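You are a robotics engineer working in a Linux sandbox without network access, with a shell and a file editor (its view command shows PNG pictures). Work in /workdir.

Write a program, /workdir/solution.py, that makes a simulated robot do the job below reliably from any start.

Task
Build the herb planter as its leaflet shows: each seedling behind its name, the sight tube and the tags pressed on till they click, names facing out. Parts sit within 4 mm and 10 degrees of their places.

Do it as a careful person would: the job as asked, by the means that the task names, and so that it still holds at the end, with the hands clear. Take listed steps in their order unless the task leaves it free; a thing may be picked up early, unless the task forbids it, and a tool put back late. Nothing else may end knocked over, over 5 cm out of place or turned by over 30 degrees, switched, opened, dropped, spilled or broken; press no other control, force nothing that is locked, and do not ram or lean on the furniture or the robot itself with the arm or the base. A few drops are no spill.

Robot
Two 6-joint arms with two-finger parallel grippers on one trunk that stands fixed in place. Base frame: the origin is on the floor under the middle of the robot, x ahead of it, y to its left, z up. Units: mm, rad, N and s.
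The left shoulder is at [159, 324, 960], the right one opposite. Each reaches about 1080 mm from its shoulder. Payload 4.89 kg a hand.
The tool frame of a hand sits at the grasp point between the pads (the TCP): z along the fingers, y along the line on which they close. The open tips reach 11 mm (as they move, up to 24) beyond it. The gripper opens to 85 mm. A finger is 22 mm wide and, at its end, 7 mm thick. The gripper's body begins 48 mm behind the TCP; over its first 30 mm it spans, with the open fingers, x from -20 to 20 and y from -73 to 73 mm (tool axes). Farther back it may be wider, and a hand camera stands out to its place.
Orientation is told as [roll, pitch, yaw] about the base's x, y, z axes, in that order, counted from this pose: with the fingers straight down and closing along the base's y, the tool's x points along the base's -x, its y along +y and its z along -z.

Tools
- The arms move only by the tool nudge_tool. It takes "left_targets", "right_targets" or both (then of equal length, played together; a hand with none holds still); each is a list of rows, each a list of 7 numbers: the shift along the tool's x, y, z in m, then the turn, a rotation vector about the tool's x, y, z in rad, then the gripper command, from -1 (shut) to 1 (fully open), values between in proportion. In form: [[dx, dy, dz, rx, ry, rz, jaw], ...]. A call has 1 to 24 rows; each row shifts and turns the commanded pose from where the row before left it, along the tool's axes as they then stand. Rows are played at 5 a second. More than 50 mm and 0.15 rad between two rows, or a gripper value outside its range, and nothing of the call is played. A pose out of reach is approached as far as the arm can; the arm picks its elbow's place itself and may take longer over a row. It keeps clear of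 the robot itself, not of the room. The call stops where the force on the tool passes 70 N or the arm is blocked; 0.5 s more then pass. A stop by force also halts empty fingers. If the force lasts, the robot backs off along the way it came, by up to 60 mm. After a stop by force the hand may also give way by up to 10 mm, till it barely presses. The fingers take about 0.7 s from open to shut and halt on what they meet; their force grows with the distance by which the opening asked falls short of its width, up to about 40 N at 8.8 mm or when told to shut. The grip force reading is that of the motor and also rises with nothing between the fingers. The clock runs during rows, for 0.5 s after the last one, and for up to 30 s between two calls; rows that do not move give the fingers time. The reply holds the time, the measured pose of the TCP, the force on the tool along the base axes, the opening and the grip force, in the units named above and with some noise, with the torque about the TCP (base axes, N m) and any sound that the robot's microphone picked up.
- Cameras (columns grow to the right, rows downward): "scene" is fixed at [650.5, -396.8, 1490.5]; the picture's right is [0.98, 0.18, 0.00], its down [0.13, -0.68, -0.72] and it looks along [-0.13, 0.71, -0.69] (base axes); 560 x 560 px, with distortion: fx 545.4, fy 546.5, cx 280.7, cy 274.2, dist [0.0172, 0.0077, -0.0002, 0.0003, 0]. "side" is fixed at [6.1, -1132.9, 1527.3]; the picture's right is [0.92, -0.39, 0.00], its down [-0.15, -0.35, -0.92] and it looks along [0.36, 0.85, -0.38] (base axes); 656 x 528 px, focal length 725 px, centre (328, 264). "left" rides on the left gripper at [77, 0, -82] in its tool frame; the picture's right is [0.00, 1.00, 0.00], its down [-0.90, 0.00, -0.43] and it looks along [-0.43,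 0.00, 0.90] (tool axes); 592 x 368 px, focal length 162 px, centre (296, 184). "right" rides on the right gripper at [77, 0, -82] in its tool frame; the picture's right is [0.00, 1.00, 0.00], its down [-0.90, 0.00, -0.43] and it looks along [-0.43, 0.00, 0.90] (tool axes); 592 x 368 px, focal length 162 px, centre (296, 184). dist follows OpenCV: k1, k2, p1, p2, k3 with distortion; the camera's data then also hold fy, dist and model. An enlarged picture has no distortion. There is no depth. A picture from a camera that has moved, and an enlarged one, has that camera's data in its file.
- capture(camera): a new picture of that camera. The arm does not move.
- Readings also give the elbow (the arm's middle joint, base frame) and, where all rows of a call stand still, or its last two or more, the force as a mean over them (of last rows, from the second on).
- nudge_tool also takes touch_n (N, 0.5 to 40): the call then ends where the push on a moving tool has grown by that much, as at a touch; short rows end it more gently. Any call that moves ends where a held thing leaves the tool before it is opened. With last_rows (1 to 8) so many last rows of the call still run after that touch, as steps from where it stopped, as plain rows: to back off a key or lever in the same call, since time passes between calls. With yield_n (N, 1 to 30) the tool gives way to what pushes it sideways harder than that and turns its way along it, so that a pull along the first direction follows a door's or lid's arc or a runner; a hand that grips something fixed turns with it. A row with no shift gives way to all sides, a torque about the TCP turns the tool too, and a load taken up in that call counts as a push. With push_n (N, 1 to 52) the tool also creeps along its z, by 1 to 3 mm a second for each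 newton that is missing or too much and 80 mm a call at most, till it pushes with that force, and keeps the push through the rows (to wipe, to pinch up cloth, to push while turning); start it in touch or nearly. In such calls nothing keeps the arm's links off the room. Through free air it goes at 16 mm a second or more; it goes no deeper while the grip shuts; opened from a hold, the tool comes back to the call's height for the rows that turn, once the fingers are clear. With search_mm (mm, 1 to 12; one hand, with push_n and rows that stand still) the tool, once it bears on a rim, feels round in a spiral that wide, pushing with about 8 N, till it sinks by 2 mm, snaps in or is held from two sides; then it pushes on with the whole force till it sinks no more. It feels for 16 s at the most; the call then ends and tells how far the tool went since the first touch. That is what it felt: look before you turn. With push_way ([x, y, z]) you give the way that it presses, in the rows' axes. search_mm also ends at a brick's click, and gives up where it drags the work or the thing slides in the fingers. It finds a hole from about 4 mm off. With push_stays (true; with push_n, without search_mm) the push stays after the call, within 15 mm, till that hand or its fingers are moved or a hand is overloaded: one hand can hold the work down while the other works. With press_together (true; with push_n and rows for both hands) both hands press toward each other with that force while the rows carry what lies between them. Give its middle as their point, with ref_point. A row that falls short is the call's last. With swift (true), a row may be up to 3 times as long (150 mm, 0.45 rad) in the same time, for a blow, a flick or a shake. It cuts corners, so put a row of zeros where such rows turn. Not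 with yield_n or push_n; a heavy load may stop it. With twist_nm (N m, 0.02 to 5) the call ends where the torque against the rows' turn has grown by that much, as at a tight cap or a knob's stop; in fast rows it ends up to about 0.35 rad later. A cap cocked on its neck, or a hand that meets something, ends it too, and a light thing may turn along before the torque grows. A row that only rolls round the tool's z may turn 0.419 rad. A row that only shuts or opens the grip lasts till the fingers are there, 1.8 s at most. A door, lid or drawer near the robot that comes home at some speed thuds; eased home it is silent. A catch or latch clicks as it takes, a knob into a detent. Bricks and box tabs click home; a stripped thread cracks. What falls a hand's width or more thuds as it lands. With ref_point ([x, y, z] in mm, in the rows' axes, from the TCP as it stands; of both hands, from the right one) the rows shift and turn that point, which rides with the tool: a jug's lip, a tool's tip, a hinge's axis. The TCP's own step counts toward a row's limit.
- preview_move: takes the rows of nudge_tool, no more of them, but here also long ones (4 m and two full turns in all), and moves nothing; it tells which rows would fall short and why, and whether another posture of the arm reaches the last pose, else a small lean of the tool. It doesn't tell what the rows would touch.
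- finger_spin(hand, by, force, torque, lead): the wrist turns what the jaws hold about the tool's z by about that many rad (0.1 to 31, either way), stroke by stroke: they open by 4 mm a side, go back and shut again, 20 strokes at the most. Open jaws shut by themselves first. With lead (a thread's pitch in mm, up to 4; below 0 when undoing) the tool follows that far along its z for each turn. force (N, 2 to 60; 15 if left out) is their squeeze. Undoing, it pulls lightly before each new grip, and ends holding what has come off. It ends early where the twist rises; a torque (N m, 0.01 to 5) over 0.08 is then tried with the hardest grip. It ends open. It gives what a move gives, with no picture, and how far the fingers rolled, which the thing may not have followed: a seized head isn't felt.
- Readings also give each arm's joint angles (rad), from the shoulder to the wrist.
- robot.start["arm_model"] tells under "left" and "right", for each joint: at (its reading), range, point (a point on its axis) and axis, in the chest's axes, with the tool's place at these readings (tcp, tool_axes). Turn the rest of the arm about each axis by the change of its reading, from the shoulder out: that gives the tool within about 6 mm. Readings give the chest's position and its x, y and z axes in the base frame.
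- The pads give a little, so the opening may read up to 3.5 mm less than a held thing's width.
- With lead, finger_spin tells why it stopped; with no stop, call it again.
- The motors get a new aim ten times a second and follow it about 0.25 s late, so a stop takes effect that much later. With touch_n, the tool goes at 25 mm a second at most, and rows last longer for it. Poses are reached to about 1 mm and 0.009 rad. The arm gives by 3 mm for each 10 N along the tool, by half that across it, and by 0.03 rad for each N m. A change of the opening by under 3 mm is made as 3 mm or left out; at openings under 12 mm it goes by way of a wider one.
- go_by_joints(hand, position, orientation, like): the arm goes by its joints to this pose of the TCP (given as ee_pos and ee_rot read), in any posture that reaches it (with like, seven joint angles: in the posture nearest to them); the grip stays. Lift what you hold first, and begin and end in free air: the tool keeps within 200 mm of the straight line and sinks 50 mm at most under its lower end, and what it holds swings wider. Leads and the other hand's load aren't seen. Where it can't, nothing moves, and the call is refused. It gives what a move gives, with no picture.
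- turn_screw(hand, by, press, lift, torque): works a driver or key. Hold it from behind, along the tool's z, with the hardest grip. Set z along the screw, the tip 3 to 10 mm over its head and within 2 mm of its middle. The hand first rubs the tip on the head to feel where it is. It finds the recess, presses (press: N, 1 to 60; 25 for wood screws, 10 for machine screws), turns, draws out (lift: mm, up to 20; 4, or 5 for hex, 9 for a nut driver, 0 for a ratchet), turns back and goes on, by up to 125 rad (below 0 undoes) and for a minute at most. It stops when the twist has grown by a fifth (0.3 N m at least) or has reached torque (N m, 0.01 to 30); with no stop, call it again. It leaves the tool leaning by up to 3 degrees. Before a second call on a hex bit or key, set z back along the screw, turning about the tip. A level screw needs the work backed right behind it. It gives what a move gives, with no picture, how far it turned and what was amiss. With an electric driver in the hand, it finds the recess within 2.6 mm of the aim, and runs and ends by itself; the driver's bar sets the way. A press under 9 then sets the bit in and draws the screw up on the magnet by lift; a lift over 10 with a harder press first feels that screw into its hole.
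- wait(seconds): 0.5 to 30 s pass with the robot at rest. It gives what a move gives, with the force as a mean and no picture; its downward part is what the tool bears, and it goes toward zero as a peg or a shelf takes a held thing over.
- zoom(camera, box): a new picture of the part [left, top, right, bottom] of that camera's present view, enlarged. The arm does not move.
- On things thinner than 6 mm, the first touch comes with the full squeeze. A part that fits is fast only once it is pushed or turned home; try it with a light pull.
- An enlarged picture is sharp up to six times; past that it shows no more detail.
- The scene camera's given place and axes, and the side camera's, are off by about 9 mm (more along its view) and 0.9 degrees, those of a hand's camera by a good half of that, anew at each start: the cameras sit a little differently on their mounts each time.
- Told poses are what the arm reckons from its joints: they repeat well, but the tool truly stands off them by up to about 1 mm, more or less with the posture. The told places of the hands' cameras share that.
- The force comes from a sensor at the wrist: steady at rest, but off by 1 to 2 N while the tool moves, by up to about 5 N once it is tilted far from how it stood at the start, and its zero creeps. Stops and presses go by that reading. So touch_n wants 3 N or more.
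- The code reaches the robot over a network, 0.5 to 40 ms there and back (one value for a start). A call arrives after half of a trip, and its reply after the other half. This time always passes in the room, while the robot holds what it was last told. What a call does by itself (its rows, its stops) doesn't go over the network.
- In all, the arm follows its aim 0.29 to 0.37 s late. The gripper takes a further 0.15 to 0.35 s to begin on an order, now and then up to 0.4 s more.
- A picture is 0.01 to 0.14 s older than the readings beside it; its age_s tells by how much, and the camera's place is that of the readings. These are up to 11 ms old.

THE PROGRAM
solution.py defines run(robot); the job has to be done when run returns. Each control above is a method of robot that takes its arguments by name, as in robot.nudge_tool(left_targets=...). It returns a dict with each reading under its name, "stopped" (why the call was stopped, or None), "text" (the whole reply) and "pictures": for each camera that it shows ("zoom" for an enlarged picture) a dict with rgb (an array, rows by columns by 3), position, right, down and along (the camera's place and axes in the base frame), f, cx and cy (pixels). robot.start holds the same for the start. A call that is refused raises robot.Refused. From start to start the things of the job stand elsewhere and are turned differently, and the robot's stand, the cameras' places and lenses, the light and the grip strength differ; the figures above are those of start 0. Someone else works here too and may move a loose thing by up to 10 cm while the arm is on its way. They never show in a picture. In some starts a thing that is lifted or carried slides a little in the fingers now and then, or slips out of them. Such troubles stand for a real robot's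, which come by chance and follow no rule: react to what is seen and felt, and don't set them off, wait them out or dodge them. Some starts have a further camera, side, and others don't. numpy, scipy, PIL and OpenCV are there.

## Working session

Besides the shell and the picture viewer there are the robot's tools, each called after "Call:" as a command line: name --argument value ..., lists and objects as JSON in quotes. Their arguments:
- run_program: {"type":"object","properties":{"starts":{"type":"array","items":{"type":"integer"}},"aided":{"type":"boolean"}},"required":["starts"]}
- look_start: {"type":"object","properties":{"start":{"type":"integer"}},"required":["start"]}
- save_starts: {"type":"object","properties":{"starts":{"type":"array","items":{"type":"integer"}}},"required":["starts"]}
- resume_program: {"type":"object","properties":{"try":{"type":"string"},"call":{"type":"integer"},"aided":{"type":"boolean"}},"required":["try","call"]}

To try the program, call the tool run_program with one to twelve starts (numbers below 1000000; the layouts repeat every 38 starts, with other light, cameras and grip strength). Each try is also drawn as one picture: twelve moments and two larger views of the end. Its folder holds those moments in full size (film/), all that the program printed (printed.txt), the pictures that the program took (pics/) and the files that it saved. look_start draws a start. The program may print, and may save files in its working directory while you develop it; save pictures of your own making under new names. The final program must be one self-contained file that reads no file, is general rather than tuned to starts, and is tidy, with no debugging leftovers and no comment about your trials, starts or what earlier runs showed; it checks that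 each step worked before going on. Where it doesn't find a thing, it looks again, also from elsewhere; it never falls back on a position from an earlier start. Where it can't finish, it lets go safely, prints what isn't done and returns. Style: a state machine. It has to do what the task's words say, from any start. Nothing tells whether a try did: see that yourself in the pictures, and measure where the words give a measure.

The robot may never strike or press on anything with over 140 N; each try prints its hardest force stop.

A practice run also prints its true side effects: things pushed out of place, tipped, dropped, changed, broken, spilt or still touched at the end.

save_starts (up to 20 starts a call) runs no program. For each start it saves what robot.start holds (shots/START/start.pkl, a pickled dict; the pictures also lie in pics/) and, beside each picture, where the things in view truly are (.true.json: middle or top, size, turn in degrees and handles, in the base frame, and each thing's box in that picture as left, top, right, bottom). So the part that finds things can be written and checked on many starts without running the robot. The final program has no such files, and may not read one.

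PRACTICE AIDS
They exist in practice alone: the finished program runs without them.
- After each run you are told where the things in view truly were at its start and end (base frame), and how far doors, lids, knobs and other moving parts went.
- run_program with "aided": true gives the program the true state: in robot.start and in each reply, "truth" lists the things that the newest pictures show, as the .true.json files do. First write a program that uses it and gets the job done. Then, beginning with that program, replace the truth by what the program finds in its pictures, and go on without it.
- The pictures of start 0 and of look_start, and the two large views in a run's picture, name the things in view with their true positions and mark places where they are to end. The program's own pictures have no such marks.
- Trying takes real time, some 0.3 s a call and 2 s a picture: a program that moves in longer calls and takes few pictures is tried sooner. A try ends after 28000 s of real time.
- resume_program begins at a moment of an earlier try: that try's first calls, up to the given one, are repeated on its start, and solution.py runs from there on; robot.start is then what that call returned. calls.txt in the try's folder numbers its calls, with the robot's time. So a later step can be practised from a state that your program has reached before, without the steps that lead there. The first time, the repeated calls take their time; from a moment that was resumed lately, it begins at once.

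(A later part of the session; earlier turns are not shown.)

```bash
cd /workdir && cat src/f_plan.py
```

```text
# ------------------------------------------------------------------ planning

class Step:
    """One part to fit: its seat in the trough's frame, and the step whose part takes it, if the trough doesn't."""

    def __init__(self, kind, seat, entry, guide=None, catch=3.0):
        self.kind, self.seat, self.guide = kind, shift(*seat), guide
        self.lead = entry - seat[2]     # how far over the seat its foot must be to come in from the side
        self.catch = catch              # if it stops higher than this over the seat, it has missed the way in
        self.clicks = kind in TAGS + ("tube",)
        self.entry = np.array([*seat[:2], entry])


def leaflet_steps():
    rod_top = FLOOR + 84.5
    wicks = [Step("wick", (x, 0, FLOOR), 25, catch=10) for x in STATIONS]
    deck = Step("deck", (0, 0, DECK_FOOT), rod_top)
    pots = [Step("pot", (x, 0, POT_FOOT), DECK_TOP, deck, 10) for x in STATIONS]
    seedlings = [Step(herb, (x, 0, POT_FOOT + 4), POT_FOOT + 49.7, pot, 12)
                 for herb, x, pot in zip(HERBS, STATIONS, pots)]
    tags = [Step(tag, (x, SHELF_PEGS, 10), 20.8, catch=7) for tag, x in zip(TAGS, STATIONS)]
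    return [*wicks, Step("float", (GAUGE, 0, FLOOR), 14), deck, Step("tube", (GAUGE, 0, DECK_TOP), rod_top, deck, 7),
            *pots, *seedlings, *tags]


STEPS = leaflet_steps()


class Grip:
    """How the fingers take a kind of part."""

    def __init__(self, width, tips, turns=None, lean=26, lying_at=0, lying_width=None, length=None):
        self.width, self.tips = width, tips     # of the standing part; tips is their height on it
        self.turns = turns                      # of the closing line from the part's y; None for any
        self.lean = rad(lean)                   # the most that the hand may lean to fit the part
        self.lying_at = lying_at                # where along a lying part the tips go
        self.lying_width = lying_width or width
        self.length = length                    # if a lying part can be taken by its ends


GRIPS = {
    "wick": Grip(21.8, 13, lying_at=18, length=24.9),
    "float": Grip(6.6, 62, lying_at=18, lying_width=26),
    "deck": Grip(61.8, 7, turns=(0, np.pi), lean=1),
    "tube": Grip(26.4, 14, lean=18, lying_at=27, length=45.8),
    "pot": Grip(51.8, 41.5, lean=32, lying_at=44, length=49.7),
    **{herb: Grip(35.6, 47.5, lying_at=38) for herb in HERBS},
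    **{tag: Grip(49, 21, turns=(np.pi / 2, -np.pi / 2), lean=32, lying_at=22) for tag in TAGS},
}
BRIDGE = Grip(23, 4, turns=(np.pi / 2, -np.pi / 2))      # the deck between two holes, where its sides are out of reach
LEANS = rad([0, 8, -8, 16, -16, 23, -23, 30, -30, 37, -37, 45, -45, 55, -55])
TILTS = rad([0, 12, 22, 30, 38, 45, 52, 58, 64])
RISES = np.array([0.0, 10, 25, 45, 75])
HOVER = 75.0                # the hand looks at a part from this far over its grasp
AMPLE = 8.0                 # more room than this makes no pose better
LEAFLET_PLACES = (-44, -62, 0, 35)      # where along its lower edge the leaflet may be slid to


def first(results):
    return next(filter(None, results), None)


def standing_grasp(grip, turn, lean):
    """The tool's pose in the frame of a standing part."""
    pivot = grip.tips + 8 * np.cos(lean) + 11 * abs(np.sin(lean))
    return shift(z=pivot) @ spin(z=turn) @ TOOL_DOWN @ spin(y=lean) @ shift(z=8 - tip_reach(grip.width))


def lying_grasp(part, pose, quarter, tilt, side):
    """The tool's pose in the frame of a lying part, and the width between the fingers.

    The hand leans back toward the part's top end, or so many quarter turns from there, with the camera on
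    its upper side or, where side is -1, on its lower one."""
    grip, level = GRIPS[part.kind], apply(pose, part.shape.solid)[:, 2].min()
    width, along = (grip.length, grip.length / 2) if quarter % 2 else (grip.lying_width, grip.lying_at)
    corner = 11 * min(1, tilt / rad(25))
    spot = apply(pose, (0, 0, along))
    spot[2] = max(level + 1.3, spot[2] - 11) + (11 - corner) * np.sin(tilt)
    turned = spin(z=heading(side * np.cross(pose[:3, 0], UP)) + quarter * np.pi / 2) @ TOOL_DOWN @ spin(y=side * tilt)
    return inverse(pose) @ shift(*spot) @ turned @ shift(corner * side, 0, -tip_reach(width)), width


def raised(poses, heights):
    """Each pose at each height above itself, as an array of poses by heights."""
    lifted = np.repeat(np.reshape(poses, (-1, 1, 4, 4)), len(heights), 1)
    lifted[..., 2, 3] += heights
    return lifted


class Move:
    """How one part is picked up and where it is put; a move that isn't final only sets it down better."""

    def __init__(self, part, grasp, width, lean, cost=0.0, rough=False):
        self.part, self.grasp, self.width, self.lean = part, grasp, width, lean
        self.cost = cost + 9 * lean
        self.rough = rough      # whether the part may turn in any way as the fingers shut
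        self.merit, self.final, self.aims, self.misses = -np.inf, False, 0, 0
        self.opening = self.origin = self.goal = None

    def fits(self, width):
        """Whether the fingers may be holding the part at this width."""
        return 3 < width < self.opening - 1 if self.rough else abs(width - self.width) < 5


def fair_holds(part):
    """Lists of like moves whose pads lie flat on a part."""
    grip, holds = GRIPS[part.kind], []
    if part.pose[2, 2] > 0.4:
        holds += [[Move(part, standing_grasp(grip, turn, lean), grip.width, abs(lean)) for turn in turns]
                  for lean in (LEANS if grip.lean > 0.1 else LEANS[:1])
                  for turns in ([[turn] for turn in grip.turns] if grip.turns else [full_turn(24)])]
    if part.kind == "deck":
        middle = shift(x=np.mean(STATIONS[1:]))
        holds += [[Move(part, middle @ standing_grasp(BRIDGE, turn, 0), BRIDGE.width, 0.0, 9)] for turn in BRIDGE.turns]
    elif not part.upright:
        holds += [[Move(part, *lying_grasp(part, part.pose, quarter, tilt, side), tilt / 4)]
                  for quarter in range(0, 4, 1 if grip.length else 2) for tilt in TILTS for side in (1, -1)]
    return holds


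def rough_holds(part):
    """Moves that just pinch a part somewhere near its middle, one to a list."""
    holds = []
    for yaw, lean, aside, depth in itertools.product(full_turn(24), LEANS[:7], (0, 6, -6, 10, -10), (7, 2, -3)):
        tool = shift(*part.middle) @ spin(z=yaw) @ TOOL_DOWN @ spin(y=lean)
        width = 3 * (np.abs(apply(inverse(tool), part.outline)[:, 1]).max() // 1.5) - 3
        if width < FULL_OPENING - 8:
            grasp = inverse(part.pose) @ tool @ shift(aside, 0, depth - tip_reach(width))
            holds.append([Move(part, grasp, width, abs(lean) / 2, (abs(aside) + width - depth) / 3, rough=True)])
    return holds


class Shove:
    """How the shut fingers slide the leaflet by way mm: from the tool pose start, beside its edge, to end."""

    def __init__(self, way, start, end):
        self.way, self.start, self.end = way, start, end


class Planner:
    def __init__(self, room, parts):
        self.room, self.parts = room, parts
        self.roll = 0.0         # the wrist's roll at present
        self.shunned = []       # tool poses at which something went wrong
        self.graze = 0.0        # how far the hand may seem to reach into a part

    def supposing(self, gone=(), room=None):
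        other = copy.copy(self)
        other.room, other.parts = room or self.room, [part for part in self.parts if part not in gone]
        return other

    # --- judging tool poses

    def part_gaps(self, points, reach, skip):
        """The distance of balls from the nearest part, up to 25 mm."""
        gaps = np.full(len(points), 25.0)
        for part in self.parts:
            near = np.abs(points - part.middle).max(1) - reach < part.shape.extent + 25
            if part is not skip and near.any():
                gaps[near] = np.minimum(gaps[near], part.gap(points[near], True) - reach[near] + self.graze)
        return gaps

    def gaps(self, points, radii, skip):
        """The least distance of each row of balls from the room and the parts."""
        flat, reach = points.reshape(-1, 3), np.tile(radii, len(points))
        gaps = np.minimum(self.room.distance(flat) - reach, self.part_gaps(flat, reach, skip))
        gaps[flat[:, 2] - 1.2 * reach < self.room.level + 0.3] = -5
        return gaps.reshape(len(points), -1).min(1)

    def clearance(self, tools, opening, part=None, held=None, spare=0.11):
        """How much room the arm has at each tool pose; a part with a pose in the hand counts as carried."""
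        joints = joints_for(tools, spare)
        result = np.full(len(joints), -99.0)
        good = np.isfinite(joints[:, 0])
        if good.any():
            balls = hand_balls(round(opening))
            if held is not None:
                skin = apply(held, part.shape.skin)
                balls = np.vstack([balls, np.c_[skin, np.zeros(len(skin))]])
            poses = np.reshape(tools, (-1, 4, 4))[good]
            points = balls[:, :3] @ poses[:, :3, :3].transpose(0, 2, 1) + poses[:, None, :3, 3]
            middles, radii = arm_balls(joints[good])
            own = np.linalg.norm(middles[:, 15:, :2] - ARM_BASE[:2], axis=2).min(1) - 215
            result[good] = np.min([self.gaps(points, balls[:, 3], part), self.gaps(middles, radii + 4, part), own], 0)
        return result.reshape(np.shape(tools)[:-2])

    def room_to_land(self, tools, part, width, opening):
        """The clearance for coming straight down to each tool pose and working the fingers there."""
        result = self.clearance(tools, width, part)
        good = result > 0
        if good.any():
            above = self.clearance(raised(tools[good], RISES), opening, part).min(1)
            result[good] = np.minimum(result[good], above)
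        return np.minimum(result, AMPLE)

    def blindness(self, tools, targets, part):
        """For each tool pose, the share of some points that other parts hide from the camera."""
        targets = np.broadcast_to(targets, (len(tools), *np.shape(targets)[-2:]))[:, :, None]
        eyes = (tools @ CAMERA_IN_TOOL)[:, None, None, :3, 3]
        rays = targets + np.linspace(0.05, 0.85, 28)[:, None] * (eyes - targets)
        flat = rays.reshape(-1, 3)
        return (self.part_gaps(flat, np.zeros(len(flat)), part).reshape(rays.shape[:3]).min(2) < 1.5).mean(1)

    def distrust(self, tools):
        """For each tool pose, how often something went wrong at one like it."""
        count = np.zeros(len(tools))
        for pose in self.shunned:
            change = inverse(pose) @ tools
            count += (np.linalg.norm(change[:, :3, 3], axis=1) < 25) & (np.trace(change, axis1=1, axis2=2) > 3.9)
        return count

    def viewpoint(self, target, yaws, part=None, leans=(0.0, -0.3), distances=(85, 125)):
        """The tool pose, at one of some headings, from which the camera best sees a point; or None.

        If there is no room over the point, the hand stands off, away from the wall."""
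        for aside in (0, 50, 100):
            tools = np.array([shift(*target) @ shift(y=-aside) @ spin(z=yaw) @ TOOL_DOWN @ spin(y=lean) @ shift(z=-far)
                              for yaw, lean, far in itertools.product(yaws, leans, distances)])
            room = self.clearance(tools, FULL_OPENING)
            if room.max() > 5:
                blind = self.blindness(tools, target + circle(12, 0, count=5), part)
                merits = np.minimum(room, 15) - 20 * blind - 10 * self.distrust(tools) \
                    - np.abs(joints_for(tools)[:, 5] - self.roll) - np.linspace(0, 3, len(tools))
                return tools[np.where(room > 5, merits, -np.inf).argmax()]
        return None

    # --- choosing moves

    def picks(self, part, holds):
        """For each list of like moves the one that picks the part up best; the best of them first."""
        marks = np.array([part.middle, part.pose[:3, 3] + 3 * UP])
        for width in {hold[0].width for hold in holds}:
            moves = [move for hold in holds for move in hold if move.width == width]
            for spare, cost in ((22, 0.0), (13, 1.5), (7, 4.0)):
                tools = np.array([part.pose @ move.grasp for move in moves])
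                opening = min(width + spare, FULL_OPENING)
                gaps = self.room_to_land(tools, part, width, opening)
                blind = 3 * self.blindness(tools, marks, part) + 4 * self.blindness(shift(z=HOVER) @ tools, marks, part)
                awkward = 0.5 * np.abs(joints_for(tools)[:, 5] - self.roll) + 30 * np.abs(tools[:, 2, 1])
                merits = np.minimum(gaps, 3 * gaps - 5) - cost - blind - awkward - 8 * self.distrust(tools)
                for move, gap, merit in zip(moves, gaps, merits):
                    if gap > 0.5 and merit - move.cost > move.merit:
                        move.merit, move.opening = merit - move.cost, opening
                moves = [move for move, gap in zip(moves, gaps) if -10 < gap < AMPLE]
                if not moves:
                    break
        best = [max(hold, key=lambda move: move.merit) for hold in holds]
        return sorted((move for move in best if move.opening), key=lambda move: -move.merit)

    def landing(self, part, goals, grasps, width, step=None):
        """The merits of putting a part down at some goals with some grasps; at a seat, the camera's sight counts."""
        tools = goals @ grasps
        room = self.room_to_land(tools, part, width, width + 6)
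        merits = room - 0.8 * np.abs(joints_for(tools)[:, 5]) - 8 * self.distrust(tools)
        if step:
            marks = apply(np.reshape(goals, (-1, 4, 4))[0], [(0, 0, step.lead + rise) for rise in (2, 28, 45)])
            merits -= 7 * self.blindness(shift(z=step.lead + 28) @ tools, marks, part)
        return np.where(room > 0.3, merits, -np.inf)

    def seat_grasp(self, part, step, seat):
        """The grasp that suits a part's seat best; None if the hand can't get there."""
        grip = GRIPS[part.kind]
        choices = itertools.product(grip.turns or full_turn(12), LEANS[np.abs(LEANS) < grip.lean])
        turns, leans = np.array(list(choices)).T
        grasps = np.array([standing_grasp(grip, turn, lean) for turn, lean in zip(turns, leans)])
        merits = self.landing(part, seat, grasps, grip.width, step) - 9 * np.abs(leans)
        return grasps[merits.argmax()] if np.isfinite(merits.max()) else None

    def free_spots(self, part):
        """Open places on the table, first those that are roomy, near the part and away from the edge."""
        xs, ys = self.room.front + np.arange(80, 300, 15), self.room.left - np.arange(170, 560, 15)
        spots = np.array([(x, y, self.room.level + 10) for x in xs if x > 440 for y in ys])
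        room = np.min([other.distance(spots) for other in self.parts if other is not part], 0)
        merits = np.minimum(room, 90) - 0.03 * np.linalg.norm(spots - part.middle, axis=1) \
            + 0.25 * np.minimum(spots[:, 0] - self.room.front, 170)
        kept = []
        for index in np.argsort(-merits):
            spot = spots[index, :2]
            if room[index] > part.shape.solid[:, :2].max() + 15 and all(np.hypot(*spot - s) > 60 for s in kept):
                kept.append(spot)
        return kept[:4]

    def staging(self, part, grasp):
        """Poses on free spots, and their merits, in which a part stands ready for a grasp, or with none lies ready."""
        if grasp is None:
            tip = min(part.shape.lying, key=lambda tip: abs(np.cos(tip) - part.pose[2, 2]))
            rest = part.shape.resting(0, 0, self.room.level, 0, tip)
            next_grasp, width = lying_grasp(part, rest, 0, rad(58), 1)
        else:
            rest, next_grasp, width = shift(z=self.room.level), grasp, GRIPS[part.kind].width
        poses = np.array([shift(*spot) @ spin(z=turn) @ rest for spot in self.free_spots(part)
                          for turn in full_turn(12)]).reshape(-1, 4, 4)
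        room = self.room_to_land(poses @ next_grasp, part, width, width + 13) if len(poses) else np.zeros(0)
        if grasp is not None and part.shape.round:
            room = np.repeat(room.reshape(-1, 12).max(1), 12)
        return poses[room > 1], room[room > 1] - AMPLE

    def best_of(self, picks, goals_for, step=None):
        """The pick that goes best with one of its goals, with that goal filled in; or None."""
        best, best_merit = None, -np.inf
        for move in picks:
            goals, merits = goals_for(move)
            if move.merit + AMPLE > best_merit + 1 and len(goals) and (goals[0] @ move.grasp)[2, 2] < -0.3:
                merits = move.merit + merits + self.landing(move.part, goals, move.grasp, move.width, step)
                if merits.max() > best_merit:
                    best, best_merit = move, merits.max()
                    move.goal, move.final = goals[merits.argmax()], step is not None
        return best

    def move(self, part, step=None, seat=None):
        """The move that brings a part to its seat or nearer to that, or with no seat to a free spot; or None."""
        grip = GRIPS[part.kind]
        grasp = self.seat_grasp(part, step, seat) if step else standing_grasp(grip, (grip.turns or [0])[0], 0)
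        picks = [] if grasp is None else self.picks(part, fair_holds(part))
        if not picks:
            return None

        def seats(move):
            turns = full_turn(12) - heading(move.grasp[:3, 1]) if part.shape.round else [0]
            return np.array([seat @ spin(z=turn) for turn in turns]), 0.0

        move = self.best_of([pick for pick in picks if step and part.upright and pick.lean < grip.lean], seats, step)
        for next_grasp in [grasp] if part.upright or not part.shape.lying else [grasp, None]:
            if move is None:
                spots = self.staging(part, next_grasp)
                move = self.best_of(picks, lambda _: spots)
        return move

    def fish_out(self, part):
        """A move that gets a badly lying part to a free spot anyhow, with nothing else between the fingers; or None."""
        sink, daring = self.room.level - part.outline[:, 2].min(), copy.copy(self)
        goals = np.array([shift(*spot - part.middle[:2], sink) @ part.pose for spot in self.free_spots(part)])
        daring.graze = 1.0

        def alone(move):
            span = grid(1, 0.1) * (10, move.width / 2, 0) + (0, 0, tip_reach(move.width) - 2)
            return self.part_gaps(apply(part.pose @ move.grasp, span), np.zeros(len(span)), part).min() > -1

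        return self.best_of(filter(alone, daring.picks(part, rough_holds(part))), lambda _: (goals, 0.0))

    def put_away(self, move, held):
        """Where a held part can go: back to its place, or to a free spot, at worst as it hangs; or None."""
        part, level = move.part, self.room.level
        spots = self.free_spots(part)
        choices = [[move.origin]] if Part(part.kind, move.origin).outline[:, 2].min() < level + 3 else []
        for pose in (move.origin, TOOL_DOWN @ held):
            posed = Part(part.kind, pose)
            rest = shift(*-posed.middle[:2], level - posed.outline[:, 2].min()) @ pose
            choices.append([shift(*spot) @ spin(z=turn) @ rest for spot in spots for turn in full_turn(12)])
        for goals in filter(None, choices):
            merits = self.landing(part, np.array(goals), inverse(held), move.width)
            if np.isfinite(merits.max()):
                return goals[merits.argmax()]
        return None

    def make_room(self, part, loose, step=None, seat=None):
        """A move that takes away one of the loose parts that are in a part's way; or None."""
        places = np.array([part.middle, seat[:3, 3] if step else part.middle])
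        others = [other for other in loose if other is not part]
        in_way = sorted(others, key=lambda other: other.gap(places).min())[:7]
        if not self.supposing(in_way).move(part, step, seat):
            return None
        for other in in_way[::-1]:
            rest = [p for p in in_way if p is not other]
            if self.supposing(rest).move(part, step, seat):
                in_way = rest
        return first(self.move(other) for other in in_way) \
            or first(self.make_room(other, others) for other in in_way if step)

    def shove(self, place, loose=()):
        """How to slide the leaflet to a place along its lower edge, or a move that clears its way; or None."""
        way = (inverse(self.room.leaflet) @ self.room.leaflet_home @ shift(y=place))[1, 3]
        if abs(way) < 9:
            return None
        after, ahead = self.supposing(room=self.room.with_leaflet_slid(way)), np.sign(way) * self.room.leaflet[:3, 1]
        in_way = [part for part in self.parts
                  if after.room.leaflet_gap(part.outline).min() < min(8, self.room.leaflet_gap(part.outline).min() - 1)]
        if in_way:
            return first(self.move(part) or self.make_room(part, loose) for part in in_way if part in loose)
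        spot = apply(self.room.leaflet @ SHEET_SLOPE, (180, -np.sign(way) * 236, -20))
        choices = rad(list(itertools.product(range(-30, 31, 10), (30, 45, 60), (0, 90, 180, 270))))
        tools = np.array([shift(*spot) @ spin(z=yaw) @ TOOL_DOWN @ spin(y=-tilt) @ spin(z=roll) @ shift(z=-tip_reach(0))
                          for yaw, tilt, roll in choices])
        ends = shift(*abs(way) * ahead) @ tools
        room = np.min([self.clearance(tools @ shift(z=-back), 0) for back in (0, 35, HOVER)]
                      + [after.clearance(ends @ shift(z=-back), 0) for back in (0, HOVER)], 0)
        if room.max() < 4:
            return None
        start, balls = tools[(room - 6 * np.abs(choices[:, 0]) - 8 * self.distrust(tools)).argmax()], hand_balls(0)
        slack = (self.room.leaflet_gap(apply(start, balls[:, :3])) - balls[:, 3]).min() + 2
        return Shove(way, start, shift(*(abs(way) + slack) * ahead) @ start)

    def next_move(self, parts, loose, step, seat):
        """The best move for one of some parts; if need be one that makes room, or goes low beside the other kit."""
        for self.room.headroom in (78.0, 30.0):
            moves = [move for move in (self.move(part, step, seat) for part in parts) if move]
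            move = max(moves, key=lambda move: move.merit + 20 * move.final, default=None) \
                or first(self.make_room(part, loose, step, seat) for part in parts)
            if move:
                return move
        self.room.headroom = 78.0
        for place, part in itertools.product(LEAFLET_PLACES, parts):
            room = copy.copy(self.room)
            room.leaflet = room.leaflet_home @ shift(y=place)
            if self.supposing([other for other in loose if other is not part], room).move(part, step, seat):
                move = self.shove(place, loose)
                if move:
                    return move
        return first(self.fish_out(part) for part in parts)

    def route(self, start, goal, opening, part=None, held=None):
        """Tool poses, a row apart, that lead from one pose to another clear of everything; or None.

        While every part's place is known, a load is carried low, so that it can't fall far."""
        below = hand_balls(round(opening))[:, :3]
        if held is not None:
            below = np.vstack([below, apply(held, part.shape.skin)])
        ends = np.vstack([joints_for(start, -0.1), joints_for(goal, 0.02)])
        room = self.clearance(np.array([start, goal]), opening, part, held, -0.1)
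        if not np.isfinite(ends).all() or room[1] < -3:
            return None

        def height_of(pose):
            return apply(pose, below)[:, 2].min() - self.room.level

        def gap_along(poses, spare=-0.1):
            between = [line_between(a, b, 20)[0] for a, b in zip(poses, poses[1:])]
            return self.clearance(np.array([*poses, *between]), opening, part, held, spare).min()

        def over(height, low=False, by_hub=False):
            tops = [shift(z=max(0, height - height_of(end))) @ end for end in (start, goal)]
            stops = list(joints_for(tops, 0.0))
            if by_hub:
                hub = shift(self.room.front + 190, self.room.left - 330, self.room.level + height + 70)
                middle = joints_for(hub @ TOOL_DOWN)[0]
                stops[1:1] = [np.r_[middle[:5], stop[5]] for stop in stops]
            if np.isfinite(stops).all():
                swing = np.concatenate([swing_between(a, b, low) for a, b in zip(stops, stops[1:])])
                if not low or gap_along([tops[0], *swing], 0.02) > 12 and min(map(height_of, swing)) > 18:
                    yield [*line_between(start, tops[0], 30), *swing, *line_between(tops[1], goal, 30)]

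        def ways():
            if np.linalg.norm((goal - start)[:2, 3]) < 30:
                direct = swing_between(*ends)
                if min(map(height_of, direct)) > min(height_of(start), height_of(goal), 20) - 3:
                    yield list(direct)
            if held is not None and len(self.parts) > sum(KIT.values()):
                for height in (30, 45, 60, 80, 100, 118):
                    yield from over(height, low=True)
            for height, by_hub in ((118, False), (155, False), (155, True), (220, True), (300, False)):
                yield from over(height, by_hub=by_hub)

        needed = min(12, room.min() - 1)
        best = (min(needed, 0), None)
        for poses in ways():
            gap = gap_along(poses)
            if gap >= needed:
                return poses
            if gap > best[0]:
                best = (gap, poses)
        return best[1]
```

```bash
cd /workdir && cat src/e_arm.py; ls runs/036_start128/pics | tail -64; cat mont.py
```

```text
# ------------------------------------------------------------------- the arm
# The left arm does all the work. Its joints are, from the shoulder out: swing,
# upper arm, elbow, wrist pitch, wrist side and roll.

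ARM_BASE = np.array([60.0, 420.0, 960.0])
UPPER_ARM, FOREARM, WRIST, HAND = 425.0, 392.0, 100.0, 242.1
JOINT_RANGES = np.array([(-1.7, 1.7), (-1.66, 1.95), (0.15, 2.86), (-1.15, 4.76), (0.25, 2.9), (-3.05, 3.05)])


def arm_frames(joints):
    """For rows of joint angles: the tool's poses, and the arm's points and directions."""
    swing, upper, elbow, pitch, side, roll = (column[:, None] for column in np.atleast_2d(joints).T)
    ahead = np.c_[np.cos(swing), -np.sin(swing), 0 * swing]
    left = np.c_[np.sin(swing), np.cos(swing), 0 * swing]
    knee = ARM_BASE - 7 * left + UPPER_ARM * (np.sin(upper) * ahead + np.cos(upper) * UP)
    wrist = knee + FOREARM * (np.sin(upper + elbow) * ahead + np.cos(upper + elbow) * UP)
    link = np.cos(upper + elbow - pitch) * ahead - np.sin(upper + elbow - pitch) * UP
    z = np.sin(side) * np.cross(left, link) - np.cos(side) * left
    x = np.sin(roll) * np.cross(z, link) - np.cos(roll) * link
    centre = wrist - 127 * left + WRIST * link
    tools = np.tile(np.eye(4), (len(z), 1, 1))
    tools[:, :3] = np.stack([x, np.cross(z, x), z, centre + HAND * z], 2)
    return tools, (knee, wrist, centre, left, link, z)


def joints_for(tools, spare=0.11):
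    """The joint angles for an array of tool poses; nan where a joint would have less than spare left of its range."""
    tools = np.reshape(tools, (-1, 4, 4))
    x, z = tools[:, :3, 0], tools[:, :3, 2]
    centre = tools[:, :3, 3] - HAND * z - ARM_BASE
    with np.errstate(invalid="ignore", divide="ignore"):
        swing = -np.arctan2(centre[:, 1], centre[:, 0]) - np.arcsin(134 / np.hypot(centre[:, 0], centre[:, 1]))
        ahead = np.c_[np.cos(swing), -np.sin(swing), 0 * swing]
        left = np.c_[np.sin(swing), np.cos(swing), 0 * swing]
        link = np.cross(z, left)
        link /= np.linalg.norm(link, axis=1, keepdims=True)
        wrist = centre - WRIST * link
        out, up = (wrist * ahead).sum(1), wrist[:, 2]
        elbow = np.arccos((out ** 2 + up ** 2 - UPPER_ARM ** 2 - FOREARM ** 2) / (2 * UPPER_ARM * FOREARM))
        upper = np.arctan2(out, up) - np.arctan2(FOREARM * np.sin(elbow), UPPER_ARM + FOREARM * np.cos(elbow))
        pitch = upper + elbow - np.arctan2(-link[:, 2], (link * ahead).sum(1))
        side = np.arccos(np.clip(-(z * left).sum(1), -1, 1))
        roll = np.arctan2((x * np.cross(z, link)).sum(1), -(x * link).sum(1))
        joints = np.c_[swing, upper, elbow, pitch, side, roll]
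        joints[~((joints > JOINT_RANGES[:, 0] + spare) & (joints < JOINT_RANGES[:, 1] - spare)).all(1)] = np.nan
    return joints


def arm_balls(joints):
    """For rows of joint angles: the middles of balls that fill the arm, and their radii."""
    knee, wrist, centre, left, link, z = arm_frames(joints)[1]
    balls = [(knee - way * left, 58) for way in (20, 80, 140)]
    balls += [(knee + share * (wrist - knee), 50) for share in np.linspace(0.15, 0.9, 8)]
    balls += [(wrist, 71)] + [(wrist - way * left, 45) for way in (45, 85, 127)]
    balls += [(centre - way * link, 43) for way in (-10, 50, 110)]
    balls += [(centre + way * z, 43) for way in (-20, 40, 80)]
    return np.stack([middle for middle, _ in balls], 1), np.array([radius for _, radius in balls])


class Arm:
    """Moves the left hand through tool poses and keeps the newest readings."""

    def __init__(self, robot):
        self.robot, self.reading = robot, robot.start
        self.opening = FULL_OPENING

    def tool(self, hand="left"):
        pose = shift(*self.reading[hand + "_ee_pos"])
        pose[:3, :3] = Rotation.from_euler("xyz", self.reading[hand + "_ee_rot"]).as_matrix()
        return pose @ TOOL_DOWN

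    @property
    def joints(self):
        return np.delete(self.reading["left_joint angles"], 2)

    @property
    def width(self):
        return float(self.reading["left_opening"])

    @property
    def clicked(self):
        sounds = [line for line in self.reading["text"].splitlines() if line.startswith("heard")]
        return any("snap" in line or "click" in line for line in sounds)

    @property
    def slipped(self):
        """Whether the last move ended as the hold gave out. A light hold on felt may only seem to."""
        return "left the tool" in (self.reading["stopped"] or "")

    def play(self, poses, hand="left", **options):
        """Runs through poses that lie a row apart; returns why that was stopped, or None."""
        jaw = 2 * self.opening / FULL_OPENING - 1 if hand == "left" else 1.0
        for first in range(0, len(poses), 24):
            chain = [self.tool(hand), *poses[first:first + 24]]
            steps = [inverse(a) @ b for a, b in zip(chain, chain[1:])]
            rows = [[*(step[:3, 3] / 1000).tolist(), *rotation_vector(step).tolist(), jaw] for step in steps]
            self.reading = self.robot.nudge_tool(**{hand + "_targets": rows}, **options)
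            if self.reading["stopped"]:
                return self.reading["stopped"]
        return None

    def retrace(self, poses):
        """Goes back along the poses that it was running through when it was stopped."""
        reached = int(np.linalg.norm((np.array(poses) - self.tool())[:, :3] * (300, 300, 300, 1), axis=(1, 2)).argmin())
        for pose in poses[max(0, reached - 3):reached][::-1]:
            self.line(pose)

    def line(self, goal, step=30.0, hand="left", **options):
        """Goes straight to a pose, step mm a row; returns why that was stopped, or None."""
        for _ in range(5):
            stopped = self.play(line_between(self.tool(hand), goal, step), hand, **options)
            if not self.slipped:
                break
        return stopped

    def settle(self, goal):
        """Takes out what is left of the way to a near pose."""
        for _ in range(3):
            rest = inverse(self.tool()) @ goal
            if np.linalg.norm(rest[:3, 3]) < 0.2 and np.linalg.norm(rotation_vector(rest)) < 0.002:
                break
            self.play(line_between(self.tool(), goal, 10.0) + [goal])

    def grip(self, opening):
        self.opening = float(np.clip(opening, 0, FULL_OPENING))
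        for _ in range(4):
            if not self.play([self.tool()] * 3):
                break

    def rest(self, seconds=0.5):
        self.reading = self.robot.wait(seconds=seconds)


def line_between(start, goal, step):
    """Poses along the straight way from one pose to another, the last included."""
    way, turn = goal[:3, 3] - start[:3, 3], rotation_vector(inverse(start) @ goal)
    count = int(max(np.linalg.norm(way) / step, np.linalg.norm(turn) / (0.003 * step))) + 1
    return [shift(*way * share) @ start @ spin(*turn * share) for share in np.arange(1, count + 1) / count]


def swing_between(start, goal, straight=False):
    """Tool poses, a row apart and gentle at both ends, as the joints turn evenly from some angles to others.

    If straight, the tool turns like that but keeps to a line."""
    tools = arm_frames(np.linspace(start, goal, 12))[0]
    steps = inverse(tools[:-1]) @ tools[1:]
    way = np.linalg.norm(steps[:, :3, 3], axis=1).max() * 11
    turn = Rotation.from_matrix(steps[:, :3, :3]).magnitude().max() * 11
    count = int(max(way / 42, turn / 0.13)) + 1
    shares = np.cumsum([0.5] + [1.0] * (count - 1) + [0.5])[:, None] / count
    poses = arm_frames(start + shares * (goal - start))[0]
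    if straight:
        poses[:, :3, 3] = tools[0, :3, 3] + shares * (tools[-1] - tools[0])[:3, 3]
    return poses
557_zoom.json
557_zoom.png
560_zoom.json
560_zoom.png
567_zoom.json
567_zoom.png
574_zoom.json
574_zoom.png
576_zoom.json
576_zoom.png
593_zoom.json
593_zoom.png
599_zoom.json
599_zoom.png
605_zoom.json
605_zoom.png
612_zoom.json
612_zoom.png
618_zoom.json
618_zoom.png
624_zoom.json
624_zoom.png
630_zoom.json
630_zoom.png
636_zoom.json
636_zoom.png
644_zoom.json
644_zoom.png
647_zoom.json
647_zoom.png
654_zoom.json
654_zoom.png
661_zoom.json
661_zoom.png
667_zoom.json
667_zoom.png
673_zoom.json
673_zoom.png
677_zoom.json
677_zoom.png
684_zoom.json
684_zoom.png
691_zoom.json
691_zoom.png
697_zoom.json
697_zoom.png
704_zoom.json
704_zoom.png
707_zoom.json
707_zoom.png
715_zoom.json
715_zoom.png
721_zoom.json
721_zoom.png
723_zoom.json
723_zoom.png
732_zoom.json
732_zoom.png
739_zoom.json
739_zoom.png
742_zoom.json
742_zoom.png
749_zoom.json
749_zoom.png
import sys, cv2, numpy as np
def mont(files, out, cols=4, scale=1.0):
    ims=[cv2.imread(f) if isinstance(f,str) else f for f in files]
    ims=[i for i in ims if i is not None]
    if scale!=1: ims=[cv2.resize(i,None,fx=scale,fy=scale,interpolation=cv2.INTER_AREA if scale<1 else cv2.INTER_CUBIC) for i in ims]
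    h=max(i.shape[0] for i in ims); w=max(i.shape[1] for i in ims)
    rows=(len(ims)+cols-1)//cols
    M=np.zeros((rows*h,cols*w,3),np.uint8)
    for k,i in enumerate(ims):
        M[(k//cols)*h:(k//cols)*h+i.shape[0],(k%cols)*w:(k%cols)*w+i.shape[1]]=i
    cv2.imwrite(out,M)
if __name__=='__main__':
    mont(sys.argv[4:],sys.argv[1],int(sys.argv[2]),float(sys.argv[3]))
```

```bash
cd /workdir && P=runs/036_start128/pics; python3 mont.py v/a.png 3 0.9 $P/557_zoom.png $P/567_zoom.png $P/574_zoom.png $P/576_zoom.png $P/593_zoom.png $P/605_zoom.png $P/721_zoom.png $P/723_zoom.png $P/732_zoom.png $P/739_zoom.png $P/742_zoom.png $P/749_zoom.png; cat $P/749_zoom.json; cat $P/576_zoom.json
```

```text
{"position": [599.6, 4.1, 882.2], "right": [-0.7175, 0.6966, -0.0013], "down": [0.6286, 0.6481, 0.4298], "along": [0.3002, 0.3076, -0.9029], "f": 475.9, "cx": 291.6, "cy": 97.2, "age_s": 0.035}{"position": [603.7, 341.2, 1002.2], "right": [-0.0177, 0.9998, 0.0017], "down": [0.9022, 0.0152, 0.4311], "along": [0.431, 0.0091, -0.9024], "f": 607.0, "cx": 290.4, "cy": 206.5, "age_s": 0.021}
```

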